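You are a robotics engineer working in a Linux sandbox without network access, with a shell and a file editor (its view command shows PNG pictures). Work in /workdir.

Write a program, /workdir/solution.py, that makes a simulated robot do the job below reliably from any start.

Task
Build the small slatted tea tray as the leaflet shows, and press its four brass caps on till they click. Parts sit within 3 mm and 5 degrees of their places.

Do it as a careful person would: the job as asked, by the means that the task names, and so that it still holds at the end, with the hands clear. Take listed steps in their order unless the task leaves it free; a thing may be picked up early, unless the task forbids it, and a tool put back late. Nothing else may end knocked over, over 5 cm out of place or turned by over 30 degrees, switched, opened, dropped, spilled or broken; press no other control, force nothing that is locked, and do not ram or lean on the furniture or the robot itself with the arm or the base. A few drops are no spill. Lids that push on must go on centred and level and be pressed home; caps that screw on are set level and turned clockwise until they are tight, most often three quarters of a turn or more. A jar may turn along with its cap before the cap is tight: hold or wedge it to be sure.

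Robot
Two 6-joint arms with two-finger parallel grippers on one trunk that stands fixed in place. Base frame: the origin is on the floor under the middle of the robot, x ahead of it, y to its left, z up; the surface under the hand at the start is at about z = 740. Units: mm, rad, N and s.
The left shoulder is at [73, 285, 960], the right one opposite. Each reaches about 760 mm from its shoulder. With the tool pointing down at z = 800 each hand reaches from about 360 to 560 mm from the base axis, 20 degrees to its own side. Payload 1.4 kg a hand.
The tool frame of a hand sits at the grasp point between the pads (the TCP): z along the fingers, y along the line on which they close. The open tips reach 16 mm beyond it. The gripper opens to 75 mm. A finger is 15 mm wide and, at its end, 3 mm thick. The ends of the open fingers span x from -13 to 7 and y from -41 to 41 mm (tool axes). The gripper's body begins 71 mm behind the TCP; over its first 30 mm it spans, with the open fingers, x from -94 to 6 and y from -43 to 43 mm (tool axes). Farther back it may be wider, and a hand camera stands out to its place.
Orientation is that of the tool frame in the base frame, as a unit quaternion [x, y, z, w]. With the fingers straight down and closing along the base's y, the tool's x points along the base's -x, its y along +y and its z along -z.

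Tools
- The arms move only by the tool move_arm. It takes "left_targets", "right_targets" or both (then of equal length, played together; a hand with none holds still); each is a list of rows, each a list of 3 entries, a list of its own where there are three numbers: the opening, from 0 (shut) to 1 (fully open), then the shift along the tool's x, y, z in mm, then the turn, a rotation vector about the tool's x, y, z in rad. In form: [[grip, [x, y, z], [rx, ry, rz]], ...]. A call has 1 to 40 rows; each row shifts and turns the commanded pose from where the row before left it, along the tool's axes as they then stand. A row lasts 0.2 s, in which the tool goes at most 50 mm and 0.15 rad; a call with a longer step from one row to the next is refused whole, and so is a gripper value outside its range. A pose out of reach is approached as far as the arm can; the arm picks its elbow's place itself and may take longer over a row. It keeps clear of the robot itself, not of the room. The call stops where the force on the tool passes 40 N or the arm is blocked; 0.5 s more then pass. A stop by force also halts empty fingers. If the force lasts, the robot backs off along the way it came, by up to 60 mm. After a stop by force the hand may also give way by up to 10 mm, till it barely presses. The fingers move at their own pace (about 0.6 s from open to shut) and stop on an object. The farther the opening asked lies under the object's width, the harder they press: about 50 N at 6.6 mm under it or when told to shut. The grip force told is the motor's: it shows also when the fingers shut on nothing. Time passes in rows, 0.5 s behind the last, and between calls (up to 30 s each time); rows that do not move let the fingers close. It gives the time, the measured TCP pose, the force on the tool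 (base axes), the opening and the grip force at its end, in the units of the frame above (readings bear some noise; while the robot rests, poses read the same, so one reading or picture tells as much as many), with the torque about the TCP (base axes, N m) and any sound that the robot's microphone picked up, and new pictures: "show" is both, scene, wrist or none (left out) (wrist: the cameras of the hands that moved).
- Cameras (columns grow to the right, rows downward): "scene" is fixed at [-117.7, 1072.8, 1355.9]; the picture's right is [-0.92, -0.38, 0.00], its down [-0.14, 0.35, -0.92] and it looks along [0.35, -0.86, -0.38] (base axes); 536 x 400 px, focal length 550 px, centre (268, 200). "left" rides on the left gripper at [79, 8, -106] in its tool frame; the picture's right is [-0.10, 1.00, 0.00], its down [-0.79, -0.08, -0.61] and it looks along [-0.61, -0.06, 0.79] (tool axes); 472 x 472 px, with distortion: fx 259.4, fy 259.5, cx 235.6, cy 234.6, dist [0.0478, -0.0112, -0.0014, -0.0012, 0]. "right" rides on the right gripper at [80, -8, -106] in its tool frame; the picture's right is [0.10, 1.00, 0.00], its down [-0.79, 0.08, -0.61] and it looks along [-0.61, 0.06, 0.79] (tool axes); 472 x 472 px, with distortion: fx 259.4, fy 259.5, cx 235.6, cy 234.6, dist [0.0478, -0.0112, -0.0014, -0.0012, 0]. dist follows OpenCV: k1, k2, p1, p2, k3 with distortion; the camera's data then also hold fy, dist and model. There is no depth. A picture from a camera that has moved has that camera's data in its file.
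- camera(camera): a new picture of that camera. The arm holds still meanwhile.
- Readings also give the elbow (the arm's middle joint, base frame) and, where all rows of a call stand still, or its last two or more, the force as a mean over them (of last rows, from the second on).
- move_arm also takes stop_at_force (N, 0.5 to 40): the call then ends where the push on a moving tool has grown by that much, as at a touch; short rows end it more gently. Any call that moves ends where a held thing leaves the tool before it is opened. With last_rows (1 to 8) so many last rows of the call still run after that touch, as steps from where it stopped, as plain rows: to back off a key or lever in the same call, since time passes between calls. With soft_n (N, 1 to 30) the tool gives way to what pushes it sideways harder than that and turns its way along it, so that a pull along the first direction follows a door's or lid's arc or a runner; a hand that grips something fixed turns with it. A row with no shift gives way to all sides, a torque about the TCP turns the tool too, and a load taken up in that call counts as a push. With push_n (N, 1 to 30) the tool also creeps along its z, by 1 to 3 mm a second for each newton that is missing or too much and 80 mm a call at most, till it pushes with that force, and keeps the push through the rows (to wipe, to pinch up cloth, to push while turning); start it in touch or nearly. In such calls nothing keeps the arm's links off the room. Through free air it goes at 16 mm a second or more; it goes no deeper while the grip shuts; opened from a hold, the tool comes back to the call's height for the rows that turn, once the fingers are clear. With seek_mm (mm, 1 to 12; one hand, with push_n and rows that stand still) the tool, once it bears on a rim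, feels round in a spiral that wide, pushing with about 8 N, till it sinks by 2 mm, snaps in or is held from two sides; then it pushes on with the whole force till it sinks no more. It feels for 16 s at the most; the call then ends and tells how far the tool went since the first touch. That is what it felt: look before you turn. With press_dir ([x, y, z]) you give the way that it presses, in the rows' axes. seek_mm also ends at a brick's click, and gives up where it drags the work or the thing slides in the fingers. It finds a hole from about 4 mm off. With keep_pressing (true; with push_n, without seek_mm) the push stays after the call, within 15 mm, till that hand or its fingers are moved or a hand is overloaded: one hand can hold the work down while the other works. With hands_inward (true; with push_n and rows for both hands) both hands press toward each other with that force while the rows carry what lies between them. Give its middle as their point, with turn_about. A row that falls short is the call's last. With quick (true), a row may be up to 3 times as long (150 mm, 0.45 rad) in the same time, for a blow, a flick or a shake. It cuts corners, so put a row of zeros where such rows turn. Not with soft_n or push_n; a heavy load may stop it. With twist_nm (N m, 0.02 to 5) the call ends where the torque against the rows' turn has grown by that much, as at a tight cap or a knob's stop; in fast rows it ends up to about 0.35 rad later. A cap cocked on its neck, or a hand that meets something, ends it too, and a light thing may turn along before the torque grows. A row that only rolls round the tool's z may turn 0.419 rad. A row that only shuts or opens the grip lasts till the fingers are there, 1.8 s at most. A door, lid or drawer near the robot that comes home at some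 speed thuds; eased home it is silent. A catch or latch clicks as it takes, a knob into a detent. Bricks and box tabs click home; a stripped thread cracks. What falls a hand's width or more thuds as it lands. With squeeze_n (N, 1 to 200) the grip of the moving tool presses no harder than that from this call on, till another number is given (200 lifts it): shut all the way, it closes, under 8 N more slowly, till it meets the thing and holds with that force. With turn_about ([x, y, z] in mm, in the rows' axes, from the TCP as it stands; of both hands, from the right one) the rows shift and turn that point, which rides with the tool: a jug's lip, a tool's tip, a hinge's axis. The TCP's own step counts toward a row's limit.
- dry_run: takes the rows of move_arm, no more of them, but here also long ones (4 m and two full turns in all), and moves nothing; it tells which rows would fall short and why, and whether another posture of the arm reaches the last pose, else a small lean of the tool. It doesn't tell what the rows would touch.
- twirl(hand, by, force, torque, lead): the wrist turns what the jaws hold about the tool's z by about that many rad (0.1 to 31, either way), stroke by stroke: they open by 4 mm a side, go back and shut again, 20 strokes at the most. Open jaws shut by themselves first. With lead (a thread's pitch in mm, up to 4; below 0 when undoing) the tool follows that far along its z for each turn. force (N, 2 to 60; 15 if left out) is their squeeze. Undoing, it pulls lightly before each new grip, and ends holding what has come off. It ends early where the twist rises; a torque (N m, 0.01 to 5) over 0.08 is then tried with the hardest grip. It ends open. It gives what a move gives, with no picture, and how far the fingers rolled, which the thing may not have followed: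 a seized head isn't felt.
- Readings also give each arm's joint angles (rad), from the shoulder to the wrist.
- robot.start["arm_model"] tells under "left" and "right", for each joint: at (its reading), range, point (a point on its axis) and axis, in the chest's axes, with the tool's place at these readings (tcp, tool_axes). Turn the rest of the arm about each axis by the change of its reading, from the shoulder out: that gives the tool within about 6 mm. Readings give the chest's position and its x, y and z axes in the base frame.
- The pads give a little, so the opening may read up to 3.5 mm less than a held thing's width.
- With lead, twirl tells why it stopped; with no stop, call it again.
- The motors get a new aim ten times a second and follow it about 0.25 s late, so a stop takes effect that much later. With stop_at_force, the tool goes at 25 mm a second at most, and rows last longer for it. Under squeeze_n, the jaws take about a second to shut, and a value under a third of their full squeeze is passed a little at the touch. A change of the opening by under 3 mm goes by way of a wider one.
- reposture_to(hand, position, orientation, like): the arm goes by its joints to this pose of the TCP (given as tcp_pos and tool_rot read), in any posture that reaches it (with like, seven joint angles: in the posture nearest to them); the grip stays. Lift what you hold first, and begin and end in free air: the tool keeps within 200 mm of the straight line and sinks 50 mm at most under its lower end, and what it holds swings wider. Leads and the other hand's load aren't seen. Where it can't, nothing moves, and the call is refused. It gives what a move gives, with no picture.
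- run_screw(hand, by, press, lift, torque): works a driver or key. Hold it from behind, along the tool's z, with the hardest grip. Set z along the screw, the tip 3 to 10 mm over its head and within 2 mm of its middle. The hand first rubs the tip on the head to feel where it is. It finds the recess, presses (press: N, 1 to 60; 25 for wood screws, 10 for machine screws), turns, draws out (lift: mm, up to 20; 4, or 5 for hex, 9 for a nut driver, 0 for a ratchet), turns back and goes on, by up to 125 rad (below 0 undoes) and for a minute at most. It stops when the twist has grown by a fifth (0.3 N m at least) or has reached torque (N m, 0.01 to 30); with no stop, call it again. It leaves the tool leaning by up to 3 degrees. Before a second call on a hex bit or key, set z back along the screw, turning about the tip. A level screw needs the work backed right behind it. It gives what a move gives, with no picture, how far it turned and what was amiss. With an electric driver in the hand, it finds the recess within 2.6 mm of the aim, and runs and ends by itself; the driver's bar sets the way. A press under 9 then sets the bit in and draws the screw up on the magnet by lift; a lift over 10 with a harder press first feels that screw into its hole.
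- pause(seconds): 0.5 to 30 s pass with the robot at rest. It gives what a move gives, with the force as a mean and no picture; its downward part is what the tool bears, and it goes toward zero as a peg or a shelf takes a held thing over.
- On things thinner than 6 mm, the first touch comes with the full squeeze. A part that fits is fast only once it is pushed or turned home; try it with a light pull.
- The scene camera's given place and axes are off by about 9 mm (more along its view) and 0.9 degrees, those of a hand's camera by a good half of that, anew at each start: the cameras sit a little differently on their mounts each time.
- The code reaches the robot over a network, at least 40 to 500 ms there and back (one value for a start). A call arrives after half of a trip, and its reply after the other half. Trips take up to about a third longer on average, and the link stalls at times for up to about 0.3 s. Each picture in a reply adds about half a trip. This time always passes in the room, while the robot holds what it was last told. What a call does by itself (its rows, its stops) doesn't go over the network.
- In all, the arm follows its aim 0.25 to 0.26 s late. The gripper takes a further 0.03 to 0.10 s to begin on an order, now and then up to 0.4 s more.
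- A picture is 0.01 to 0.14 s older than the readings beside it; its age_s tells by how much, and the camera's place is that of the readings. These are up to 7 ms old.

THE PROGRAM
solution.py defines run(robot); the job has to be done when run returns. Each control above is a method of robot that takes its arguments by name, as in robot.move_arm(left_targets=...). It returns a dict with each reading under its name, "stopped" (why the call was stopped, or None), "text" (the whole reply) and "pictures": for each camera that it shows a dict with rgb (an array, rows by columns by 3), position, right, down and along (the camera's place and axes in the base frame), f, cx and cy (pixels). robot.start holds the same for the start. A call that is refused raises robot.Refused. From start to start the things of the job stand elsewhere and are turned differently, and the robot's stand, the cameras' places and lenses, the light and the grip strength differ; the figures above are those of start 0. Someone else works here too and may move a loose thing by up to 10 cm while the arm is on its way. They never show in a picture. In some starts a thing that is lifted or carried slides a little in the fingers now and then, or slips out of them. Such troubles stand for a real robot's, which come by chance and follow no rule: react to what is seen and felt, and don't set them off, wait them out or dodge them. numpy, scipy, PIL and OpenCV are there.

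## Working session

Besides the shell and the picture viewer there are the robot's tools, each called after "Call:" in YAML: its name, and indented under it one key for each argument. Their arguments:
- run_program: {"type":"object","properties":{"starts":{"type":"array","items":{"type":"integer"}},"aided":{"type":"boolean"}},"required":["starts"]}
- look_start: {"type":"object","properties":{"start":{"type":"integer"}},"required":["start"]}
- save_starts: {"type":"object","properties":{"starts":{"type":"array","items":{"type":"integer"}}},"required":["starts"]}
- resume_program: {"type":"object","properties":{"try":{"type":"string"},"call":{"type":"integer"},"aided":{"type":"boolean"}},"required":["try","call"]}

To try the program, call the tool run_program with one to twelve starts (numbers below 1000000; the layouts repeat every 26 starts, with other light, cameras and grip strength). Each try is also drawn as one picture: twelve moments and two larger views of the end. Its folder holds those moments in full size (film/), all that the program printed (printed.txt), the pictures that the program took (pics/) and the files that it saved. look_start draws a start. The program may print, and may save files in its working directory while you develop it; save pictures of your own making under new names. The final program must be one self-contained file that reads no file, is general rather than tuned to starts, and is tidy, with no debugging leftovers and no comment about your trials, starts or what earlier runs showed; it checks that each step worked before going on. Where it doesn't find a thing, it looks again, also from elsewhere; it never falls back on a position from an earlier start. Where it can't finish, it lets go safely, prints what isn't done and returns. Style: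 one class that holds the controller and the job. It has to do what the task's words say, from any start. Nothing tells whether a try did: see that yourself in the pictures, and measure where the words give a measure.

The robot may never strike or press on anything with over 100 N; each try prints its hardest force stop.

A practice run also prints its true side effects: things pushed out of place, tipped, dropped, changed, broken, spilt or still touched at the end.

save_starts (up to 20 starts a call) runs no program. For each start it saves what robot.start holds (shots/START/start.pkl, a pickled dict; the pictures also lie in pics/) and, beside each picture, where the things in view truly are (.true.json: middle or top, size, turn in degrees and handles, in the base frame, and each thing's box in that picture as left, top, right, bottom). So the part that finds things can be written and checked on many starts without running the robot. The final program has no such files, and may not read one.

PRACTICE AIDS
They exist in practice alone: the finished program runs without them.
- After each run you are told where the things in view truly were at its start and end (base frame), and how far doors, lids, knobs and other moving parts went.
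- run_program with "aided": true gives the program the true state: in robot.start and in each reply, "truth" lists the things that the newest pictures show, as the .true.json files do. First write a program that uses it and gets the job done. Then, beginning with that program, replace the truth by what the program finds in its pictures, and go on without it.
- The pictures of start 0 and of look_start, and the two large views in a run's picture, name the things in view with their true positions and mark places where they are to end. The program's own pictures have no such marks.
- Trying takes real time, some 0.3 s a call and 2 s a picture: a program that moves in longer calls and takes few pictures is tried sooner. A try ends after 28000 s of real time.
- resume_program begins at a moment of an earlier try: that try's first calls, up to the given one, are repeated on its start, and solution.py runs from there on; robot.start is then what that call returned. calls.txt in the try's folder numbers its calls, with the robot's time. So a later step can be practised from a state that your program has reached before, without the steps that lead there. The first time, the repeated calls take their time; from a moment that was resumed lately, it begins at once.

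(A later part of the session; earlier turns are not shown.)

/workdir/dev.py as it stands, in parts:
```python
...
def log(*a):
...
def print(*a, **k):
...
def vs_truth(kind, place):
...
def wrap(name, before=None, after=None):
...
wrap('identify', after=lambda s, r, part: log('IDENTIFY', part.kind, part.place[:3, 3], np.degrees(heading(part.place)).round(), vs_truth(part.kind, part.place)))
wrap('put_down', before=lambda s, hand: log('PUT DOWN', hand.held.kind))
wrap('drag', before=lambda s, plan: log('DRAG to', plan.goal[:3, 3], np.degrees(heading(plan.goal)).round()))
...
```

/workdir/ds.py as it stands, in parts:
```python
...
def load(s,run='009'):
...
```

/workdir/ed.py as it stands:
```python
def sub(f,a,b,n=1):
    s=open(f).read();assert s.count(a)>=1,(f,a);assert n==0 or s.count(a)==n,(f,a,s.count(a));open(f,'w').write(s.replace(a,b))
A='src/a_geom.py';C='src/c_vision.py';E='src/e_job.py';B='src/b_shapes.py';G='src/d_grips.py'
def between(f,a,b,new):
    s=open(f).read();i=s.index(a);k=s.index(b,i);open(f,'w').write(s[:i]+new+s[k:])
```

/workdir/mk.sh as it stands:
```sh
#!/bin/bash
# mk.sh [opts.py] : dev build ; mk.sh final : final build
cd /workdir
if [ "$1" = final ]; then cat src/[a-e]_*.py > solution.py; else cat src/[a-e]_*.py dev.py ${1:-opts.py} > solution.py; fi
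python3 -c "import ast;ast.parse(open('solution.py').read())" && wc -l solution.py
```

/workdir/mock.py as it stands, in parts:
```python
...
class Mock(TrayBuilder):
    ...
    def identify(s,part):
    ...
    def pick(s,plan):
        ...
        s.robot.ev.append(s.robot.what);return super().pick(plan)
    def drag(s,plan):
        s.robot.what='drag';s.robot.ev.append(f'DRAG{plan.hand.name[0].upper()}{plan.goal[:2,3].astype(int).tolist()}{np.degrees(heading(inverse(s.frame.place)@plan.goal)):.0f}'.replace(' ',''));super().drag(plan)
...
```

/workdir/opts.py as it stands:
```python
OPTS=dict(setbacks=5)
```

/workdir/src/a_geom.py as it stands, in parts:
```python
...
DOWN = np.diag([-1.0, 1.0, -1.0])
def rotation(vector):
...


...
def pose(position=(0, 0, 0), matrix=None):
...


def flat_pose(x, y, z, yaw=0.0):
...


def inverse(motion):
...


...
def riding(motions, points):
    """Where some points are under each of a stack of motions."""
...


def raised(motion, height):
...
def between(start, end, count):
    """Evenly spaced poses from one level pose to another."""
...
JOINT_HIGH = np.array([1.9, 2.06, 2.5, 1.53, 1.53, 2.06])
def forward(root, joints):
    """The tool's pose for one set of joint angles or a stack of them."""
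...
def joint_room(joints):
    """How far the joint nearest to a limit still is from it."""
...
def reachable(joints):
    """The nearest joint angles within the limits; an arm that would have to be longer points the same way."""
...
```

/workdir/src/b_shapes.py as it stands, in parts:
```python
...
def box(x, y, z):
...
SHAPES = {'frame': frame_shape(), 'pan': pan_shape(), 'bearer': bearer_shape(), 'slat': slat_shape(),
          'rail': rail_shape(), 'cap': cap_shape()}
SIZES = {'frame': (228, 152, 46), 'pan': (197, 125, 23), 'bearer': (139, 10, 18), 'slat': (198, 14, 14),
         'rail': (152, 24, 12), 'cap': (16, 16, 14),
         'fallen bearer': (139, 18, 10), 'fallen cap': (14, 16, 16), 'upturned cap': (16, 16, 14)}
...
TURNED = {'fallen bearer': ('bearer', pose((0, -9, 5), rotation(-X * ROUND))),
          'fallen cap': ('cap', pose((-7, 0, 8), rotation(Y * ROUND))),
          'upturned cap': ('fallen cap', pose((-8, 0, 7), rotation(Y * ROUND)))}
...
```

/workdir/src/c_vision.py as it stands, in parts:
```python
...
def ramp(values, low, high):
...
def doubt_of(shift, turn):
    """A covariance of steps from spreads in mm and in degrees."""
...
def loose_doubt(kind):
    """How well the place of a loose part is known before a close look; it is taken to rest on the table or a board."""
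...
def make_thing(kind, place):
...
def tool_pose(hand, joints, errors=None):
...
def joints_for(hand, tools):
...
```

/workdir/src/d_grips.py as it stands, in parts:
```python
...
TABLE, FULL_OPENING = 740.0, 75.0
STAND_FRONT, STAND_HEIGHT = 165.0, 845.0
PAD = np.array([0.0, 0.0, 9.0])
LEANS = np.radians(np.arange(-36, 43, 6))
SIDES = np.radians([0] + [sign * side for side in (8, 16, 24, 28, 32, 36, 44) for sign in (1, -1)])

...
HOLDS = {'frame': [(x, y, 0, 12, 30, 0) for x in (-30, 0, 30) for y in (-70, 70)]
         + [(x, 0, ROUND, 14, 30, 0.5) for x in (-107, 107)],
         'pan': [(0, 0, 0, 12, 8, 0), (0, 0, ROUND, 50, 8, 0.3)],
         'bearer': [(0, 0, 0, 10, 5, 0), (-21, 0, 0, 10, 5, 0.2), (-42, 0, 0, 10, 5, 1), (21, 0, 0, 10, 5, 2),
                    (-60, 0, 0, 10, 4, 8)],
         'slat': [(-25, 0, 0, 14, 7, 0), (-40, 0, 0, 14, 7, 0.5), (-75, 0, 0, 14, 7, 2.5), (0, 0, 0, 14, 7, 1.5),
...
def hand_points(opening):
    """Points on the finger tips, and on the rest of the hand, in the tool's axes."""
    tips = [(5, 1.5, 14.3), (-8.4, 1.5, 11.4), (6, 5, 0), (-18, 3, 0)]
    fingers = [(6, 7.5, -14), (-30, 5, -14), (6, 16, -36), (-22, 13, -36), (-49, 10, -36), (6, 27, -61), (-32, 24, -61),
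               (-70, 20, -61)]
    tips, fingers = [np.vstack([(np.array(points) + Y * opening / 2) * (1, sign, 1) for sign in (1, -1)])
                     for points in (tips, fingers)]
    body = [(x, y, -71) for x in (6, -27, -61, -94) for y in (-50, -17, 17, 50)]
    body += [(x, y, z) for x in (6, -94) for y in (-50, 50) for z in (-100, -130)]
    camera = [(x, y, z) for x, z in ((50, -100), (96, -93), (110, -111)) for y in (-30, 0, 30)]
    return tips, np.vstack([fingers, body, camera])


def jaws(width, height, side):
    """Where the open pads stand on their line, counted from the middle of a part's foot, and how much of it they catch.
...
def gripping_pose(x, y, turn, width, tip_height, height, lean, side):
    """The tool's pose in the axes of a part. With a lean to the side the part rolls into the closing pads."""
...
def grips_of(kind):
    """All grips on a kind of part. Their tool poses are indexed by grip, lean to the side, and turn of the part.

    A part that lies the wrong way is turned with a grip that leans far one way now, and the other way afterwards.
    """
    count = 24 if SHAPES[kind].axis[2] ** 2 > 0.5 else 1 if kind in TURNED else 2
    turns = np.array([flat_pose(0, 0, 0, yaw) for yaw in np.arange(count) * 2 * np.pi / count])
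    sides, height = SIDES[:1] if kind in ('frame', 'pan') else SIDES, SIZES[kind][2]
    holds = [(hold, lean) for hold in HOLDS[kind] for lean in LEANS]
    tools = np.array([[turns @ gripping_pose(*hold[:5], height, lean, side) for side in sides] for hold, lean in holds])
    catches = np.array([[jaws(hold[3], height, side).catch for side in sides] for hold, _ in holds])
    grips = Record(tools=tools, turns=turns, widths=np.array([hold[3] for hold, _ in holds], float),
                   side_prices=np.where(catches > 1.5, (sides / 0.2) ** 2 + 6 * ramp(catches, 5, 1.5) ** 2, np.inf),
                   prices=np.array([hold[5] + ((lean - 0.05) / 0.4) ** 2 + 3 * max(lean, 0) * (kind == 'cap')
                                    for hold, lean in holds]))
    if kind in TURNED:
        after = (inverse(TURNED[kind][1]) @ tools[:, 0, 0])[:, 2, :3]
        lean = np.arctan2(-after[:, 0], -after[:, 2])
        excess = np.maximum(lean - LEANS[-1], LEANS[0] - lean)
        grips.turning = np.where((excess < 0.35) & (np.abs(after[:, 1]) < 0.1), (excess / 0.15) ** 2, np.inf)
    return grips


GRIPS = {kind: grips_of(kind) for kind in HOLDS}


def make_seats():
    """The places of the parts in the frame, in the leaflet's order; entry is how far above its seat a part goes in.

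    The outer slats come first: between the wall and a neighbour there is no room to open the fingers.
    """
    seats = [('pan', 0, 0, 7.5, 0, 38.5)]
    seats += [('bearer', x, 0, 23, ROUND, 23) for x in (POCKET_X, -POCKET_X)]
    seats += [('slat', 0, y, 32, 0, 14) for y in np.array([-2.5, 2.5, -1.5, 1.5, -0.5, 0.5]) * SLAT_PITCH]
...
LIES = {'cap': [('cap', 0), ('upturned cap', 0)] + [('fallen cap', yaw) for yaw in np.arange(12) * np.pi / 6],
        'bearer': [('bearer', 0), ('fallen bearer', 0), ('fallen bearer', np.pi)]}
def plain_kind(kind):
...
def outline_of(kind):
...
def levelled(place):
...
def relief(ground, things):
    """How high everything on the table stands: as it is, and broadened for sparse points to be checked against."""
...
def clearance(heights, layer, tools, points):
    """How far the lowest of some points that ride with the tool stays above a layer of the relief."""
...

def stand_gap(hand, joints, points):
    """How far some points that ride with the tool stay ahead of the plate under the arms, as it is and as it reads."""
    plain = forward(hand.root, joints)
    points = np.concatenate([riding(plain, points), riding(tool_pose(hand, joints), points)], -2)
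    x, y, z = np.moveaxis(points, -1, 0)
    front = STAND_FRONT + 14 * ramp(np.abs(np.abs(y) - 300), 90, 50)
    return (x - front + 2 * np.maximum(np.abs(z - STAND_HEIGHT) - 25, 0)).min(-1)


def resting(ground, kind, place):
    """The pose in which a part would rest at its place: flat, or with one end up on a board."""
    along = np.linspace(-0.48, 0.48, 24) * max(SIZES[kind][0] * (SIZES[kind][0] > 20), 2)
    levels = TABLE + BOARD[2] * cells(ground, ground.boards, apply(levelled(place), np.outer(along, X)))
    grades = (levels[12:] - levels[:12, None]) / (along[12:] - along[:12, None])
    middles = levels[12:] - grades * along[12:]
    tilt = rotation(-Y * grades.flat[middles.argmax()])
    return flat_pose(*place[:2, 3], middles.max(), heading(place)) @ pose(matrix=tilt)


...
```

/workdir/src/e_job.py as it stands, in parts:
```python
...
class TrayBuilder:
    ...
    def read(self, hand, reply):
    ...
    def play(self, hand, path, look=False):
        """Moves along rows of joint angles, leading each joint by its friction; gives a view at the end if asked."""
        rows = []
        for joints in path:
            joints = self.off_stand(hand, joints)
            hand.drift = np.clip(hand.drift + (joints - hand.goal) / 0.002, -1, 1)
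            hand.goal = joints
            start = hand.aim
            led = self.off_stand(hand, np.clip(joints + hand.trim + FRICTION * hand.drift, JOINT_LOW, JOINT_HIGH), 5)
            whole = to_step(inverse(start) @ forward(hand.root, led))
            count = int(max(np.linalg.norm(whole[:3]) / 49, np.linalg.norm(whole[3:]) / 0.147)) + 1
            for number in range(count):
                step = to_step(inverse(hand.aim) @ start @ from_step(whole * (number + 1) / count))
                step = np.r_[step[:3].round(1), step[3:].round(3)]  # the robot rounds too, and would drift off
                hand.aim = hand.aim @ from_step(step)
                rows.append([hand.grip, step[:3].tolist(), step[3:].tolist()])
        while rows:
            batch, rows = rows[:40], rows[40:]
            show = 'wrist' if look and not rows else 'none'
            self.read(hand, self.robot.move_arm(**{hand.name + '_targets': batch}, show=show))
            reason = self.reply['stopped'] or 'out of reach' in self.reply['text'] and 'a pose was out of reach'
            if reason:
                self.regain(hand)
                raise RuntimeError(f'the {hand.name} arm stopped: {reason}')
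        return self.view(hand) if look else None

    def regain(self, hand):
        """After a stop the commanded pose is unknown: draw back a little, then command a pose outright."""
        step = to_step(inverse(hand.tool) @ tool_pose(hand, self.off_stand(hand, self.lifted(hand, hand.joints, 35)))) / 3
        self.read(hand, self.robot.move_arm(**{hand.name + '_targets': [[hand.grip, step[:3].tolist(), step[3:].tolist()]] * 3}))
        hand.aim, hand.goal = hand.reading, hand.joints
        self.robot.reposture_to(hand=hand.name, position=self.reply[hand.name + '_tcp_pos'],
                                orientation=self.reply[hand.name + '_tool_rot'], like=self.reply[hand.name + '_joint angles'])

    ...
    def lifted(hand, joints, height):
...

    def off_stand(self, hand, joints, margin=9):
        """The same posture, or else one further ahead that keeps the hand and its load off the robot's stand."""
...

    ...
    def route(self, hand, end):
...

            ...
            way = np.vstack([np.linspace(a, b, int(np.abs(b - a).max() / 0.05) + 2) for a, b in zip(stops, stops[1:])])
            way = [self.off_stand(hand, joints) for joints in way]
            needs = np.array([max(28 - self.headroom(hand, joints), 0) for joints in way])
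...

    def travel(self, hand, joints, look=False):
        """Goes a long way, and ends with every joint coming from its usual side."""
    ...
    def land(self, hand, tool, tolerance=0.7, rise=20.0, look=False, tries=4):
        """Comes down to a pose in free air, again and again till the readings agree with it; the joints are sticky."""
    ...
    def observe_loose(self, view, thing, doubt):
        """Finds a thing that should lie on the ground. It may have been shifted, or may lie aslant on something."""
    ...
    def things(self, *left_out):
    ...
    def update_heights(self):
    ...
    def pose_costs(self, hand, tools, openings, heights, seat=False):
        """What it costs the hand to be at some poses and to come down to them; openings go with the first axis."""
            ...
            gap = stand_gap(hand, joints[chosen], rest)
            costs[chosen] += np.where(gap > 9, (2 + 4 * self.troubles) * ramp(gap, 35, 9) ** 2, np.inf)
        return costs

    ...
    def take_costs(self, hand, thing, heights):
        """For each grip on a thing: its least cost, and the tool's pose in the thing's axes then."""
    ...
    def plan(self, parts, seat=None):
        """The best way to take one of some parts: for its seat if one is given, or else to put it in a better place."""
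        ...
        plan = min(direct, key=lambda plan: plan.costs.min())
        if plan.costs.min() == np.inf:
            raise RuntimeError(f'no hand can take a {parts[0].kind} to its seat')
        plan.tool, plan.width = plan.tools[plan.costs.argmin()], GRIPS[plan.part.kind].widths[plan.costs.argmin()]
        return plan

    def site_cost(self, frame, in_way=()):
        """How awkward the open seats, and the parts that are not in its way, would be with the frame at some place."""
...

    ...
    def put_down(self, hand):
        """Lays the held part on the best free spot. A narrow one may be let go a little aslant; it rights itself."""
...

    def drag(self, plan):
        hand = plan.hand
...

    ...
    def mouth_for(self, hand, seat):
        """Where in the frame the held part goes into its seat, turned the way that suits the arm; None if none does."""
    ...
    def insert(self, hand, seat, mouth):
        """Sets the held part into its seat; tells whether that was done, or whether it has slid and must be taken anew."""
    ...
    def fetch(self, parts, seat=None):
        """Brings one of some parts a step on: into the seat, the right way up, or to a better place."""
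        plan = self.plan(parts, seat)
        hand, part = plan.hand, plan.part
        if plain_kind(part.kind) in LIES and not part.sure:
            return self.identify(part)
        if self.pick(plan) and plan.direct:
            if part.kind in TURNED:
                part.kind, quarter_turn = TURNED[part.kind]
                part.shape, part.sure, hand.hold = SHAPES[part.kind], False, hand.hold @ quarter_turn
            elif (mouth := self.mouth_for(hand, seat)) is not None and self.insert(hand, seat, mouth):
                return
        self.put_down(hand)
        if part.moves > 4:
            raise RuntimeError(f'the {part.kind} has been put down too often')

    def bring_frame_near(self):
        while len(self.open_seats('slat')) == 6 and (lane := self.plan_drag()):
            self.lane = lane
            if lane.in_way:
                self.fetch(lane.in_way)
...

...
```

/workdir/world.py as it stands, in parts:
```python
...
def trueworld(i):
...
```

View /workdir/runs/031_start7/pics/000_scene.png

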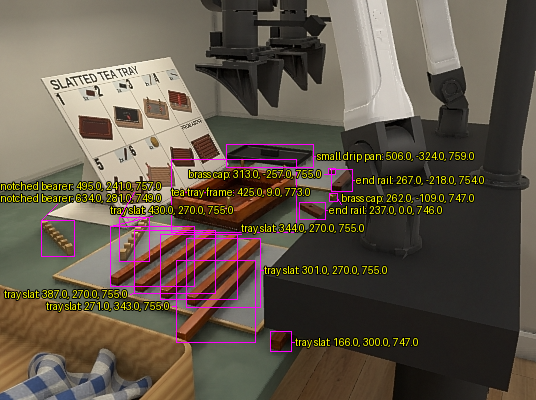

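```bash
cd /workdir && cp -r src src_ctx9 && cat > e5.py <<'EOF'
from ed import *
sub(G,"STAND_FRONT, STAND_HEIGHT = 165.0, 845.0\n","STAND = box((-200, 165), (-440, 440), (790, 865))  # the plate that carries the arms\nSTAND_FRONT = STAND[1, 0]\n")
sub(G,"(8, 16, 24, 28, 32, 36, 44)","(8, 16, 20, 24, 28, 32, 40)")
sub(G,"""    fingers = [(6, 7.5, -14), (-30, 5, -14), (6, 16, -36), (-22, 13, -36), (-49, 10, -36), (6, 27, -61), (-32, 24, -61),
               (-70, 20, -61)]""","""    fingers = [(6, 7.5, -14), (-30, 5, -14), (6, 16, -36), (-22, 13, -36), (-49, 10, -36),
               (6, 27, -61), (-32, 24, -61), (-70, 20, -61)]""")
sub(G,"for y in (-50, -17, 17, 50)]","for y in (-45, -15, 15, 45)]")
sub(G,"for y in (-50, 50) for z in (-100, -130)]","for y in (-45, 45) for z in (-100, -130)]")
sub(G,"np.where(catches > 1.5, (sides / 0.2) ** 2 + 6 * ramp(catches, 5, 1.5) ** 2, np.inf)","np.where(catches > 3.5, (sides / 0.2) ** 2, np.inf)")
between(G,"def stand_gap","def resting",'''def stand_gap(hand, joints, points):
    """How far some points that ride with the tool stay clear of the plate under the arms, as it is and as it reads."""
    points = np.concatenate([riding(forward(hand.root, joints), points), riding(tool_pose(hand, joints), points)], -2)
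    outside = np.maximum(STAND[0] - points, points - STAND[1])
    return np.where(outside.max(-1) > 0, np.linalg.norm(np.maximum(outside, 0), axis=-1), outside[..., 0]).min(-1)


''')
sub(G,'''GRIPS = {kind: grips_of(kind) for kind in HOLDS}
''','''GRIPS = {kind: grips_of(kind) for kind in HOLDS}


def hooks_of(kind):
    """The tool's poses in the axes of a part with the shut fingers hooked over its top, to draw it along y."""
    _, width, height = SIZES[kind]
    attitudes = [rotation(-X * lean) @ DOWN @ rotation(Z * (flip + roll))
                 for lean in (0.7, 0.8, 0.9) for flip in (0, np.pi) for roll in (0, 0.35, -0.35)]
    return np.array([pose((0, -width / 2 - 8, height - 3), attitude) @ pose((3, 0, -14)) for attitude in attitudes])
''')
sub(E,'''    def site_cost(self''','''    def plan_rake(self, parts):
        """The best way to draw one of some parts that no hand can take to where one can."""
        best, least = None, np.inf
        for part, hand in product(parts, self.hands):
            heights, hooks = relief(self.ground, self.things(part)), hooks_of(part.kind)
            for turn in GRIPS[part.kind].turns:
                start = levelled(part.place) @ turn
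                costs = self.pose_costs(hand, start @ hooks, np.zeros(len(hooks)), heights)
                costs += 3 * np.abs(hooks[:, 2, 0])
                for distance in (8, 11, 14, 17, 20, 25, 32, 40, 50, 60) if costs.min() < least else ():
                    goal = start @ pose(Y * distance)
                    if clearance(heights, heights.fine, goal @ pose(Y * 5), outline_of(part.kind)) < -5:
                        break
                    after = Record(kind=part.kind, place=goal @ inverse(turn))
                    cost = costs.min() + min(self.take_costs(other, after, heights)[0].min() for other in self.hands)
                    if cost + distance / 30 < least:
                        least = cost + distance / 30
                        best = Record(part=part, hand=hand, turn=turn, tool=hooks[costs.argmin()], distance=distance)
        if not best:
            raise RuntimeError(f'no hand can take a {parts[0].kind} to its seat')
        return best

    def site_cost(self''')
sub(E,'''        if plan.costs.min() == np.inf:
            raise RuntimeError(f'no hand can take a {parts[0].kind} to its seat')
        plan.tool, plan.width = plan.tools[plan.costs.argmin()], GRIPS[plan.part.kind].widths[plan.costs.argmin()]
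        return plan
''','''        plan.tool, plan.width = plan.tools[plan.costs.argmin()], GRIPS[plan.part.kind].widths[plan.costs.argmin()]
        return plan if plan.costs.min() < np.inf else None
''')
EOF
python3 e5.py; head -20 src/a_geom.py; cat > t50.py <<'EOF'
exec(open('off.py').read());exec(open('world.py').read())
from itertools import product
for i,kind,p in [(5,'slat',(173,246,740,-90)),(7,'slat',(166,300,740,-90)),(7,'slat',(178,300,740,-90)),(7,'slat',(182,300,740,-90)),(7,'slat',(186,300,740,-90)),(20,'slat',(734,388,740,-67)),(17,'cap',(732,-95,740,0)),(17,'bearer',(786,277,744,-31)),(1,'bearer',(796,323,740,-37))]:
    w=trueworld(i);w.parts=[];t=make_thing(kind,flat_pose(*p[:3],np.radians(p[3])));H=relief(w.ground,[w.frame]);ok=False
    for h in w.hands:
        c,T=w.take_costs(h,t,H)
        for k in np.argsort(c)[:1]:
            if np.isfinite(c[k]): ok=True;q=joints_for(h,t.place@T[k]);print(i,kind,p,h.name,round(c[k],1),T[k][:3,3],'lean',np.degrees(LEANS[k%len(LEANS)]).round(),'side',np.degrees(np.arcsin(T[k][2,1])).round(),q,'gap',stand_gap(h,q,hand_points(28)[1]).round())
    t0=time.time()
    try:
        r=w.plan_rake([t]);T=t.place@r.turn@r.tool;q=joints_for(r.hand,T);print('   rake',r.hand.name,r.distance,T[:3,3],T[:3,2],T[:3,0],q,stand_gap(r.hand,q,hand_points(0)[1]).round(),round(time.time()-t0,1))
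    except RuntimeError as e: print('   ',e)
EOF
python3 t50.py
```

```text
"""Builds the slatted tea tray: pan, bearers, slats, end rails and caps go into or onto the frame."""
from itertools import chain
from types import SimpleNamespace as Record

import cv2
import numpy as np

# ---------------------------------------------------------------- rigid motions (mm, rad)

X, Y, Z = np.eye(3)
DOWN = np.diag([-1.0, 1.0, -1.0])


def rotation(vector):
    return cv2.Rodrigues(np.asarray(vector, float))[0]


def skew(vector):
    x, y, z = vector
    return np.array([[0, -z, y], [z, 0, -x], [-y, x, 0]])
   rake left 8 [168.97 249.   759.7 ] [-0.78 -0.   -0.62] [-0.  1.  0.] [-0.38  0.81  2.15  1.04 -0.29 -1.33] 19.0 0.0
    no hand can take a slat to its seat
    no hand can take a slat to its seat
7 slat (182, 300, 740, -90) left 9.3 [-77.78   4.35  20.53] lean 18.0 side -28.0 [ 0.4   0.48  2.4   0.84 -0.11 -1.92] gap 10.0
7 slat (182, 300, 740, -90) right 8.1 [78.66  4.32 20.48] lean 24.0 side 28.0 [1.18 1.26 0.79 0.84 0.59 0.21] gap 9.0
    no hand can take a slat to its seat
7 slat (186, 300, 740, -90) left 13.0 [77.78  4.35 20.53] lean 18.0 side 28.0 [-0.39  0.48  2.38  0.84  0.12  1.92] gap 14.0
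7 slat (186, 300, 740, -90) right 12.1 [79.5   4.22 20.3 ] lean 30.0 side 28.0 [1.16 1.13 1.07 0.57 0.61 0.16] gap 12.0
    no hand can take a slat to its seat
   rake left 50 [738.88 386.81 759.7 ] [ 0.72  0.31 -0.62] [ 0.39 -0.92  0.  ] [ 0.14  1.27  1.07 -0.08  0.2   1.74] 418.0 0.1
    no hand can take a cap to its seat
17 bearer (786, 277, 744, -31) left 3.7 [-66.02  -1.45  18.47] lean 42.0 side 20.0 [ 0.01  1.34  0.71  0.3  -0.13 -0.63] gap 415.0
    no hand can take a bearer to its seat
1 bearer (796, 323, 740, -37) left 6.5 [-66.02  -2.52  19.1 ] lean 42.0 side 28.0 [ 0.09  1.38  0.69  0.23 -0.19 -0.84] gap 435.0
    no hand can take a bearer to its seat
```

```bash
cd /workdir && sed -i 's/^from itertools import chain$/from itertools import chain, product/' src/a_geom.py && cat > t54.py <<'EOF'
exec(open('off.py').read());exec(open('world.py').read())
for i,kind,p,hn in [(7,'slat',(166,300,740,-90),0),(17,'cap',(732,-95,740,15),1)]:
    w=trueworld(i);w.parts=[];t=make_thing(kind,flat_pose(*p[:3],np.radians(p[3])));H=relief(w.ground,[w.frame]);h=w.hands[hn]
    for turn in GRIPS[kind].turns:
        s=t.place@turn
        if s[0,1]*(1 if i==7 else -1)<0.95: continue
        print(s[:3,1])
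        for T in s@hooks_of(kind):
            q=joints_for(h,T);print('  ',T[:3,3],T[:3,2],T[:3,0],q,joint_room(q).round(2),joint_room(joints_for(h,raised(T,30))).round(2),stand_gap(h,q,hand_points(0)[1]).round(),clearance(H,H.broad,T,hand_points(0)[1]).round())
w=trueworld(7);h=w.hands[0]
for side in (16,20,24,28):
  for lean in (-12,0,12):
    T=flat_pose(182,300,740,np.pi/2)@gripping_pose(0,0,0,14,7,14,np.radians(lean),np.radians(side));q=joints_for(h,T);print(side,lean,T[:3,3],T[:3,2],q,stand_gap(h,q,hand_points(28)[1]).round(),jaws(14,14,np.radians(side)))
EOF
python3 t54.py
```

```text
[1. 0. 0.]
   [160.02 303.   761.71] [-0.64 -0.   -0.76] [-0.  1.  0.] [-0.2   0.58  2.42  0.83 -0.13 -1.42] 0.08 0.08 6.0 28.0
   [160.81 302.82 761.05] [-0.64 -0.   -0.76] [ 0.26  0.94 -0.22] [-0.19  0.52  2.47  0.84 -0.12 -1.77] 0.03 0.03 -15.0 26.0
   [159.23 302.82 762.37] [-0.64 -0.   -0.76] [-0.26  0.94  0.22] [-0.17  0.64  2.37  0.82 -0.11 -1.09] 0.13 0.12 4.0 21.0
   [160.02 297.   761.71] [-0.64 -0.   -0.76] [ 0. -1. -0.] [0.2  0.58 2.42 0.83 0.13 1.42] 0.08 0.08 6.0 28.0
   [159.23 297.18 762.37] [-0.64 -0.   -0.76] [-0.26 -0.94  0.22] [0.17 0.64 2.37 0.82 0.11 1.09] 0.13 0.12 4.0 21.0
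   [160.81 297.18 761.05] [-0.64 -0.   -0.76] [ 0.26 -0.94 -0.22] [0.19 0.52 2.47 0.84 0.12 1.77] 0.03 0.03 -15.0 26.0
   [161.04 303.   760.75] [-0.72 -0.   -0.7 ] [-0.  1.  0.] [-0.18  0.69  2.33  0.91 -0.13 -1.44] 0.17 0.16 11.0 25.0
   [161.76 302.82 760.02] [-0.72 -0.   -0.7 ] [ 0.24  0.94 -0.25] [-0.18  0.63  2.38  0.92 -0.13 -1.79] 0.12 0.11 -4.0 23.0
   [160.33 302.82 761.49] [-0.72 -0.   -0.7 ] [-0.24  0.94  0.25] [-0.17  0.74  2.29  0.91 -0.12 -1.1 ] 0.21 0.2 9.0 10.0
   [161.04 297.   760.75] [-0.72 -0.   -0.7 ] [ 0. -1. -0.] [0.18 0.69 2.33 0.91 0.13 1.44] 0.17 0.16 11.0 25.0
   [160.33 297.18 761.49] [-0.72 -0.   -0.7 ] [-0.24 -0.94  0.25] [0.17 0.74 2.29 0.91 0.12 1.1 ] 0.21 0.2 9.0 10.0
   [161.76 297.18 760.02] [-0.72 -0.   -0.7 ] [ 0.24 -0.94 -0.25] [0.18 0.63 2.38 0.92 0.13 1.79] 0.12 0.11 -4.0 23.0
   [161.97 303.   759.7 ] [-0.78 -0.   -0.62] [-0.  1.  0.] [-0.17  0.79  2.25  1.   -0.14 -1.46] 0.25 0.24 15.0 21.0
   [162.61 302.82 758.9 ] [-0.78 -0.   -0.62] [ 0.21  0.94 -0.27] [-0.17  0.73  2.29  1.01 -0.13 -1.81] 0.21 0.19 7.0 20.0
   [161.33 302.82 760.51] [-0.78 -0.   -0.62] [-0.21  0.94  0.27] [-0.16  0.84  2.2   1.   -0.12 -1.12] 0.3 0.28 14.0 -2.0
   [161.97 297.   759.7 ] [-0.78 -0.   -0.62] [ 0. -1. -0.] [0.17 0.79 2.25 1.   0.14 1.46] 0.25 0.24 15.0 21.0
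   [161.33 297.18 760.51] [-0.78 -0.   -0.62] [-0.21 -0.94  0.27] [0.16 0.84 2.2  1.   0.12 1.12] 0.3 0.28 14.0 -2.0
   [162.61 297.18 758.9 ] [-0.78 -0.   -0.62] [ 0.21 -0.94 -0.27] [0.17 0.73 2.29 1.01 0.13 1.81] 0.21 0.19 7.0 20.0
[-0.97  0.26  0.  ]
   [737.97 -99.7  761.71] [ 0.62 -0.17 -0.76] [-0.26 -0.97  0.  ] [ 0.43  1.86 -0.33  1.03 -0.42  1.  ] -0.78 -0.78 372.0 -18.0
   [737.25 -99.33 761.05] [ 0.62 -0.17 -0.76] [-0.5  -0.84 -0.22] [ 0.42  1.88 -0.39  1.07 -0.42  0.67] -0.84 -0.84 339.0 1.0
   [738.77 -99.73 762.37] [ 0.62 -0.17 -0.76] [ 0.01 -0.98  0.22] [ 0.44  1.84 -0.25  0.98 -0.43  1.35] -0.7 -0.7 389.0 -17.0
   [739.52 -93.91 761.71] [ 0.62 -0.17 -0.76] [ 0.26  0.97 -0.  ] [ 0.33  1.66  0.1   0.77 -0.37 -2.04] -0.35 -0.35 418.0 -18.0
   [740.23 -94.29 762.37] [ 0.62 -0.17 -0.76] [0.5  0.84 0.22] [ 0.34  1.65  0.16  0.73 -0.37 -2.4 ] -0.34 -0.34 410.0 -22.0
   [738.71 -93.88 761.05] [ 0.62 -0.17 -0.76] [-0.01  0.98 -0.22] [ 0.32  1.68  0.02  0.83 -0.36 -1.69] -0.43 -0.44 428.0 1.0
   [736.98 -99.44 760.75] [ 0.69 -0.19 -0.7 ] [-0.26 -0.97  0.  ] [ 0.45  1.83 -0.2   0.85 -0.49  1.03] -0.65 -0.65 386.0 -27.0
   [736.33 -99.08 760.02] [ 0.69 -0.19 -0.7 ] [-0.47 -0.85 -0.25] [ 0.43  1.83 -0.25  0.88 -0.48  0.69] -0.7 -0.7 359.0 -8.0
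   [737.72 -99.45 761.49] [ 0.69 -0.19 -0.7 ] [-0.01 -0.97  0.25] [ 0.45  1.81 -0.13  0.8  -0.49  1.38] -0.58 -0.57 401.0 -28.0
   [738.53 -93.64 760.75] [ 0.69 -0.19 -0.7 ] [ 0.26  0.97 -0.  ] [ 0.34  1.63  0.23  0.58 -0.42 -2.02] -0.22 -0.22 427.0 -27.0
   [739.18 -94.01 761.49] [ 0.69 -0.19 -0.7 ] [0.47 0.85 0.25] [ 0.35  1.52  0.49  0.43 -0.43 -2.38] -0.32 -0.32 415.0 -31.0
   [737.79 -93.63 760.02] [ 0.69 -0.19 -0.7 ] [ 0.01  0.97 -0.25] [ 0.33  1.64  0.16  0.64 -0.41 -1.66] -0.29 -0.29 438.0 -27.0
   [736.09 -99.2  759.7 ] [ 0.76 -0.2  -0.62] [-0.26 -0.97  0.  ] [ 0.46  1.81 -0.09  0.66 -0.54  1.07] -0.54 -0.53 398.0 -36.0
   [735.51 -98.86 758.9 ] [ 0.76 -0.2  -0.62] [-0.45 -0.85 -0.27] [ 0.45  1.81 -0.12  0.69 -0.53  0.73] -0.57 -0.56 375.0 -18.0
   [736.75 -99.19 760.51] [ 0.76 -0.2  -0.62] [-0.04 -0.96  0.27] [ 0.46  1.8  -0.03  0.61 -0.55  1.42] -0.48 -0.46 410.0 -40.0
   [737.64 -93.4  759.7 ] [ 0.76 -0.2  -0.62] [ 0.26  0.97 -0.  ] [ 0.35  1.45  0.67  0.22 -0.47 -1.98] 0.08 0.08 423.0 -36.0
   [738.21 -93.75 760.51] [ 0.76 -0.2  -0.62] [0.45 0.85 0.27] [ 0.36  1.44  0.74  0.17 -0.48 -2.34] -0.28 -0.28 411.0 -41.0
   [736.97 -93.42 758.9 ] [ 0.76 -0.2  -0.62] [ 0.04  0.96 -0.27] [ 0.35  1.51  0.49  0.33 -0.46 -1.63] 0.04 0.08 441.0 -37.0
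[-1.  0.  0.]
   [738.98 -98.   761.71] [ 0.64 -0.   -0.76] [ 0. -1.  0.] [ 0.41  1.76 -0.09  0.82 -0.26  1.25] -0.54 -0.54 411.0 1.0
   [738.19 -97.82 761.05] [ 0.64 -0.   -0.76] [-0.26 -0.94 -0.22] [ 0.4   1.78 -0.17  0.87 -0.25  0.91] -0.62 -0.62 396.0 -18.0
   [739.77 -97.82 762.37] [ 0.64 -0.   -0.76] [ 0.26 -0.94  0.22] [ 0.41  1.73 -0.    0.76 -0.26  1.6 ] -0.45 -0.45 402.0 -22.0
   [738.98 -92.   761.71] [ 0.64 -0.   -0.76] [-0.  1. -0.] [ 0.28  1.64  0.14  0.67 -0.18 -1.79] -0.31 -0.31 443.0 -18.0
   [739.77 -92.18 762.37] [ 0.64 -0.   -0.76] [0.26 0.94 0.22] [ 0.29  1.63  0.22  0.62 -0.18 -2.14] -0.23 -0.23 431.0 -22.0
   [738.19 -92.18 761.05] [ 0.64 -0.   -0.76] [-0.26  0.94 -0.22] [ 0.28  1.67  0.06  0.74 -0.18 -1.44] -0.39 -0.4 427.0 -18.0
   [737.96 -98.   760.75] [ 0.72 -0.   -0.7 ] [ 0. -1.  0.] [ 0.41  1.72  0.05  0.62 -0.29  1.27] -0.4 -0.4 424.0 -27.0
   [737.24 -97.82 760.02] [ 0.72 -0.   -0.7 ] [-0.24 -0.94 -0.25] [ 0.4   1.73 -0.01  0.67 -0.29  0.93] -0.46 -0.46 414.0 -27.0
   [738.67 -97.82 761.49] [ 0.72 -0.   -0.7 ] [ 0.24 -0.94  0.25] [ 0.42  1.7   0.12  0.56 -0.3   1.62] -0.33 -0.32 414.0 -31.0
   [737.96 -92.   760.75] [ 0.72 -0.   -0.7 ] [-0.  1. -0.] [ 0.29  1.49  0.52  0.35 -0.2  -1.77] 0.07 0.09 448.0 -27.0
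   [738.67 -92.18 761.49] [ 0.72 -0.   -0.7 ] [0.24 0.94 0.25] [ 0.29  1.43  0.69  0.24 -0.21 -2.13] -0.07 -0.07 429.0 -31.0
   [737.24 -92.18 760.02] [ 0.72 -0.   -0.7 ] [-0.24  0.94 -0.25] [ 0.28  1.63  0.2   0.53 -0.2  -1.42] -0.25 -0.24 442.0 -27.0
   [737.03 -98.   759.7 ] [ 0.78 -0.   -0.62] [ 0. -1.  0.] [ 0.42  1.7   0.16  0.42 -0.33  1.3 ] -0.29 -0.27 433.0 -36.0
   [736.39 -97.82 758.9 ] [ 0.78 -0.   -0.62] [-0.21 -0.94 -0.27] [ 0.41  1.7   0.12  0.47 -0.32  0.95] -0.33 -0.32 427.0 -37.0
   [737.67 -97.82 760.51] [ 0.78 -0.   -0.62] [ 0.21 -0.94  0.27] [ 0.43  1.69  0.22  0.37 -0.33  1.65] -0.23 -0.12 423.0 -41.0
   [737.03 -92.   759.7 ] [ 0.78 -0.   -0.62] [-0.  1. -0.] [ 0.29  1.4   0.8   0.07 -0.23 -1.76] 0.3 0.3 442.0 -36.0
   [737.67 -92.18 760.51] [ 0.78 -0.   -0.62] [0.21 0.94 0.27] [ 0.3   1.38  0.88  0.   -0.23 -2.11] -0.05 -0.05 425.0 -41.0
   [736.39 -92.18 758.9 ] [ 0.78 -0.   -0.62] [-0.21  0.94 -0.27] [ 0.29  1.44  0.67  0.16 -0.23 -1.4 ] 0.22 0.24 442.0 -37.0
[-0.97 -0.26  0.  ]
   [739.52 -96.09 761.71] [ 0.62  0.17 -0.76] [ 0.26 -0.97  0.  ] [ 0.37  1.68  0.07  0.7  -0.07  1.49] -0.38 -0.38 414.0 -18.0
   [738.71 -96.12 761.05] [ 0.62  0.17 -0.76] [-0.01 -0.98 -0.22] [ 0.36  1.71 -0.02  0.76 -0.07  1.14] -0.47 -0.47 423.0 1.0
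   [740.23 -95.71 762.37] [ 0.62  0.17 -0.76] [ 0.5  -0.84  0.22] [ 0.37  1.66  0.15  0.63 -0.07  1.84] -0.3 -0.3 409.0 -10.0
   [737.97 -90.3  761.71] [ 0.62  0.17 -0.76] [-0.26  0.97 -0.  ] [ 0.23  1.67  0.09  0.68  0.02 -1.55] -0.36 -0.36 434.0 1.0
   [738.77 -90.27 762.37] [ 0.62  0.17 -0.76] [0.01 0.98 0.22] [ 0.24  1.65  0.18  0.62  0.02 -1.9 ] -0.27 -0.27 449.0 -14.0
   [737.25 -90.67 761.05] [ 0.62  0.17 -0.76] [-0.5   0.84 -0.22] [ 0.24  1.69  0.01  0.74  0.02 -1.2 ] -0.44 -0.45 399.0 22.0
   [738.53 -96.36 760.75] [ 0.69  0.19 -0.7 ] [ 0.26 -0.97  0.  ] [ 0.37  1.65  0.21  0.49 -0.08  1.49] -0.24 -0.24 425.0 -27.0
   [737.79 -96.37 760.02] [ 0.69  0.19 -0.7 ] [ 0.01 -0.97 -0.25] [ 0.37  1.66  0.14  0.55 -0.07  1.15] -0.31 -0.31 436.0 -8.0
   [739.18 -95.99 761.49] [ 0.69  0.19 -0.7 ] [ 0.47 -0.85  0.25] [ 0.37  1.52  0.52  0.31 -0.08  1.85] 0.07 0.11 415.0 -20.0
   [736.98 -90.56 760.75] [ 0.69  0.19 -0.7 ] [-0.26  0.97 -0.  ] [ 0.23  1.64  0.23  0.47  0.02 -1.55] -0.22 -0.16 446.0 -8.0
   [737.72 -90.55 761.49] [ 0.69  0.19 -0.7 ] [-0.01  0.97  0.25] [ 0.24  1.48  0.6   0.26  0.02 -1.9 ] 0.15 0.16 450.0 -23.0
   [736.33 -90.92 760.02] [ 0.69  0.19 -0.7 ] [-0.47  0.85 -0.25] [ 0.24  1.65  0.16  0.53  0.02 -1.2 ] -0.29 -0.29 416.0 11.0
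   [737.64 -96.6  759.7 ] [ 0.76  0.2  -0.62] [ 0.26 -0.97  0.  ] [ 0.37  1.47  0.65  0.12 -0.09  1.5 ] 0.2 0.24 423.0 -36.0
   [736.97 -96.58 758.9 ] [ 0.76  0.2  -0.62] [ 0.04 -0.96 -0.27] [ 0.37  1.54  0.47  0.24 -0.08  1.15] 0.02 0.07 441.0 -18.0
   [738.21 -96.25 760.51] [ 0.76  0.2  -0.62] [ 0.45 -0.85  0.27] [ 0.37  1.43  0.78  0.03 -0.09  1.85] 0.21 0.21 411.0 -31.0
   [736.09 -90.8  759.7 ] [ 0.76  0.2  -0.62] [-0.26  0.97 -0.  ] [ 0.23  1.44  0.71  0.09  0.02 -1.55] 0.26 0.3 441.0 -17.0
   [736.75 -90.81 760.51] [ 0.76  0.2  -0.62] [-0.04  0.96  0.27] [ 0.24  1.41  0.82  0.01  0.02 -1.91] 0.15 0.15 444.0 -32.0
   [735.51 -91.14 758.9 ] [ 0.76  0.2  -0.62] [-0.45  0.85 -0.27] [ 0.24  1.49  0.56  0.19  0.02 -1.21] 0.11 0.15 423.0 -0.0
16 -12 [183.85 301.87 758.97] [-0.27 -0.21 -0.94] [ 0.45  0.35  2.63  0.5  -0.07  1.14] -11.0 namespace(middle=np.float64(3.4511794748621973), opening=np.float64(25.516777198118056), catch=np.float64(7.19492388438319))
16 0 [184.22 300.   760.27] [-0.28  0.   -0.96] [0.25 0.24 2.68 0.5  0.07 1.33] -4.0 namespace(middle=np.float64(3.4511794748621973), opening=np.float64(25.516777198118056), catch=np.float64(7.19492388438319))
16 12 [184.42 298.13 760.96] [-0.27  0.21 -0.94] [0.04 0.2  2.69 0.53 0.22 1.53] -5.0 namespace(middle=np.float64(3.4511794748621973), opening=np.float64(25.516777198118056), catch=np.float64(7.19492388438319))
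20 -12 [184.16 301.87 758.44] [-0.33 -0.21 -0.92] [ 0.42  0.4   2.58  0.56 -0.05  1.17] -6.0 namespace(middle=np.float64(4.273539220778251), opening=np.float64(24.76498082930825), catch=np.float64(6.107454386073376))
20 0 [184.63 300.   759.71] [-0.34  0.   -0.94] [0.24 0.31 2.62 0.56 0.08 1.35] 2.0 namespace(middle=np.float64(4.273539220778251), opening=np.float64(24.76498082930825), catch=np.float64(6.107454386073376))
20 12 [184.88 298.13 760.4 ] [-0.33  0.21 -0.92] [0.04 0.27 2.62 0.59 0.22 1.54] 1.0 namespace(middle=np.float64(4.273539220778251), opening=np.float64(24.76498082930825), catch=np.float64(6.107454386073376))
24 -12 [184.62 301.87 758.32] [-0.4  -0.21 -0.89] [ 0.4   0.46  2.52  0.63 -0.04  1.21] -1.0 namespace(middle=np.float64(5.059301995723518), opening=np.float64(23.992291990913778), catch=np.float64(5.102579925664439))
24 0 [185.17 300.   759.55] [-0.41  0.   -0.91] [0.22 0.37 2.55 0.63 0.09 1.37] 7.0 namespace(middle=np.float64(5.059301995723518), opening=np.float64(23.992291990913778), catch=np.float64(5.102579925664439))
24 12 [185.46 298.13 760.22] [-0.4   0.21 -0.89] [0.03 0.34 2.56 0.65 0.22 1.54] 7.0 namespace(middle=np.float64(5.059301995723518), opening=np.float64(23.992291990913778), catch=np.float64(5.102579925664439))
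28 -12 [185.31 301.87 758.59] [-0.46 -0.21 -0.86] [ 0.38  0.52  2.46  0.69 -0.02  1.23] 4.0 namespace(middle=np.float64(5.799514211701624), opening=np.float64(23.212726006767767), catch=np.float64(4.175297008651761))
28 0 [185.95 300.   759.78] [-0.47  0.   -0.88] [0.21 0.44 2.49 0.69 0.1  1.38] 11.0 namespace(middle=np.float64(5.799514211701624), opening=np.float64(23.212726006767767), catch=np.float64(4.175297008651761))
28 12 [186.29 298.13 760.42] [-0.46  0.21 -0.86] [0.03 0.41 2.49 0.72 0.22 1.54] 11.0 namespace(middle=np.float64(5.799514211701624), opening=np.float64(23.212726006767767), catch=np.float64(4.175297008651761))
```

```bash
cd /workdir && python3 -c "
import pickle;d=pickle.load(open('shots/7/start.pkl','rb'));m=d['arm_model']['left']
print(m if not isinstance(m,dict) else {k:v for k,v in m.items()})"
```

```text
{'at': [0.59812, 0.37106, 0.0, 1.41058, 1.34705, 1.55806, 0.5962], 'range': [[-2.58309, 3.01942], [-1.53589, 2.05949], [0.0, 0.0], [0.03491, 3.05433], [-1.53589, 1.53589], [0.03491, 3.10669], [-2.05949, 2.05949]], 'point': [[60.0, 300.0, -40.9], [76.5, 288.7, 0.0], [76.5, 288.7, 0.0], [155.6, 234.8, 246.0], [364.0, 92.8, 253.4], [397.4, 70.1, 179.9], [364.9, 91.7, 144.1]], 'axis': [[0.0, 0.0, -1.0], [0.5632, 0.8264, 0.0], [0.0, 0.0, 0.0], [0.5632, 0.8264, 0.0], [0.5632, 0.8264, 0.0], [0.8263, -0.5631, 0.0127], [-0.0034, 0.0177, 0.9998]], 'slides': [False, False, False, False, False, False, False], 'tcp': [321.3, 89.4, 13.0], 'tool_axes': [[-1.0, 0.002, -0.0034], [0.002, 0.9998, -0.0176], [0.0034, -0.0177, -0.9998]]}
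```

```bash
cd /workdir && cat > e5.py <<'EOF'
from ed import *
sub(E,"def off_stand(self, hand, joints, margin=9):","def off_stand(self, hand, joints, margin):")
sub(E,"            joints = self.off_stand(hand, joints)\n","            joints = self.off_stand(hand, joints, 4)\n")
sub(E,"JOINT_LOW, JOINT_HIGH), 5)","JOINT_LOW, JOINT_HIGH), 2)")
sub(E,"self.off_stand(hand, self.lifted(hand, hand.joints, 35))","self.off_stand(hand, self.lifted(hand, hand.joints, 35), 12)")
sub(E,"way = [self.off_stand(hand, joints) for joints in way]","way = [self.off_stand(hand, joints, 15) for joints in way]")
sub(E,"np.where(gap > 9, (2 + 4 * self.troubles) * ramp(gap, 35, 9) ** 2, np.inf)","np.where(gap > 5, (2 + 4 * self.troubles) * ramp(gap, 30, 5) ** 2, np.inf)")
between(E,"    def plan_rake","    def site_cost",'''    def plan_rake(self, parts):
        """The best way to draw one of some parts that no hand can take to where one can."""
        def take_cost(place):
            return min(self.take_costs(other, Record(kind=part.kind, place=place), heights)[0].min() for other in self.hands)

        best, least = None, np.inf
        for part in parts:
            heights, hooks = relief(self.ground, self.things(part)), hooks_of(part.kind)
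            for hand, turn in product(self.hands, GRIPS[part.kind].turns) if take_cost(part.place) == np.inf else ():
                start = levelled(part.place) @ turn
                costs = self.pose_costs(hand, start @ hooks, np.zeros(len(hooks)), heights) + 3 * np.abs(hooks[:, 2, 0])
                for distance in (6, 9, 12, 15, 18, 24, 32, 45, 60) if costs.min() < least else ():
                    if clearance(heights, heights.fine, start @ pose(Y * (distance + 6)), outline_of(part.kind)) < -5:
                        break
                    goal = start @ pose(Y * distance) @ inverse(turn)
                    cost = costs.min() + take_cost(goal) + distance / 30
                    if cost < least:
                        best, least = Record(part=part, hand=hand, turn=turn, tool=hooks[costs.argmin()], goal=goal), cost
        if not best:
            raise RuntimeError(f'no hand can take a {parts[0].kind} to its seat')
        return best

''')
sub(E,'''    def drag(self, plan):''','''    def rake(self, plan):
        """Hooks the shut fingers over a part and draws it along the ground."""
        hand, part = plan.hand, plan.part

        def hooked(back, along, height):
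            return levelled(part.place) @ plan.turn @ pose((0, along, height)) @ plan.tool @ pose(-Z * back)

        hand.grip, part.moves = 0.0, part.moves + 1
        self.observe_loose(self.travel(hand, reachable(joints_for(hand, hooked(60, 0, 25))), look=True), part,
                           loose_doubt(part.kind))
        self.observe_loose(self.land(hand, hooked(22, 0, 8), 1.5, 12, look=True), part, part.doubt + doubt_of(0.3, 0.1))
        pull = (inverse(levelled(part.place) @ plan.turn) @ plan.goal)[1, 3]
        way = [(15, 0, 6), (7, 0, 5), (0, 0, 4), (0, 0, 0)]
        way += [(0, along, -3.5) for along in np.linspace(0, max(pull - 5, 1), int(pull / 3) + 2)]
        way += [way[-1], (0, way[-1][1] - 2, 3), (20, way[-1][1], 8), (45, way[-1][1], 20), (60, way[-1][1], 25)]
        view = self.play(hand, [reachable(joints_for(hand, hooked(*stage))) for stage in way + way[-1:]], look=True)
        part.place = levelled(part.place) @ plan.turn @ pose(Y * pull) @ inverse(plan.turn)
        self.observe_loose(view, part, loose_doubt(part.kind))
        self.update_heights()

    def drag(self, plan):''')
between(E,"        plan = self.plan(parts, seat)\n        hand, part = plan.hand","    def bring_frame_near",'''        plan = self.plan(parts, seat)
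        rake = None if plan else self.plan_rake(parts)
        hand, part = (plan or rake).hand, (plan or rake).part
        if part.moves > 4:
            raise RuntimeError(f'the {part.kind} has been shifted too often')
        if plain_kind(part.kind) in LIES and not part.sure:
            return self.identify(part)
        if rake:
            return self.rake(rake)
        if self.pick(plan) and plan.direct:
            if part.kind in TURNED:
                part.kind, quarter_turn = TURNED[part.kind]
                part.shape, part.sure, hand.hold = SHAPES[part.kind], False, hand.hold @ quarter_turn
            elif (mouth := self.mouth_for(hand, seat)) is not None and self.insert(hand, seat, mouth):
                return
        self.put_down(hand)

''')
sub('dev.py',"wrap('put_down',","wrap('rake', before=lambda s, plan: log('RAKE', plan.part.kind, plan.hand.name, plan.part.place[:3, 3], 'to', plan.goal[:3, 3], 'tool z', plan.tool[:3, 2]), after=lambda s, r, plan: log('  raked', plan.part.place[:3, 3], vs_truth(plan.part.kind, plan.part.place)))\nwrap('put_down',")
sub('mock.py',"    def drag(s,plan):","""    def rake(s,plan):
        s.robot.what='rake';t=min(s.robot.parts,key=lambda t:np.linalg.norm((t.place-plan.part.place)[:3,3]));d=(plan.goal-plan.part.place)[:3,3];s.robot.ev.append(f'RAKE{t.kind}{np.linalg.norm(d):.0f}')
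        o=s.observe_loose;n=[0]
        def f(*a):
            n[0]+=1
            if n[0]==3: t.place=pose(d)@t.place;s.robot.H=None
            o(*a)
        s.observe_loose=f
        try: super().rake(plan)
        finally: del s.observe_loose
    def drag(s,plan):""")
EOF
python3 e5.py; export OMP_NUM_THREADS=1; (python3 mock.py 5 17 > m_a.txt 2>&1 & python3 mock.py 7 20 > m_b.txt 2>&1; wait; cat m_a.txt m_b.txt | cut -c1-600)
```

```text
5 1060s 344c 15cpu (17, 'sL') pR bL bL sL sL sL sR sR | Setback: no slat is in sight Setback: no slat is in sight Setback: no slat is in sight
17 1169s 425c 59cpu (9, 'bL13>') sL> cL> sL> cL> DRAGL[369,0]20 pR bL10s32 bL13> bL sL sL sL sL sL sL rR rR cR cL cL NOVIEW RAKEcap60 cR5 |
7 1054s 360c 27cpu (11, 'sR10s28') pR bL bL sL sL sL sL sL RAKEslat15 sR10s28 rL rL cR cL cR cR |
20 1111s 386c 29cpu (15, 'rake') DRAGL[438,41]3 pR BLIND:frame27@77 bL bL sL sL sL sL sL RAKEslat60 sL rR rR> rL cR cL cL cR |
```

```bash
cd /workdir && ./mk.sh
```

```text
2191 solution.py
```

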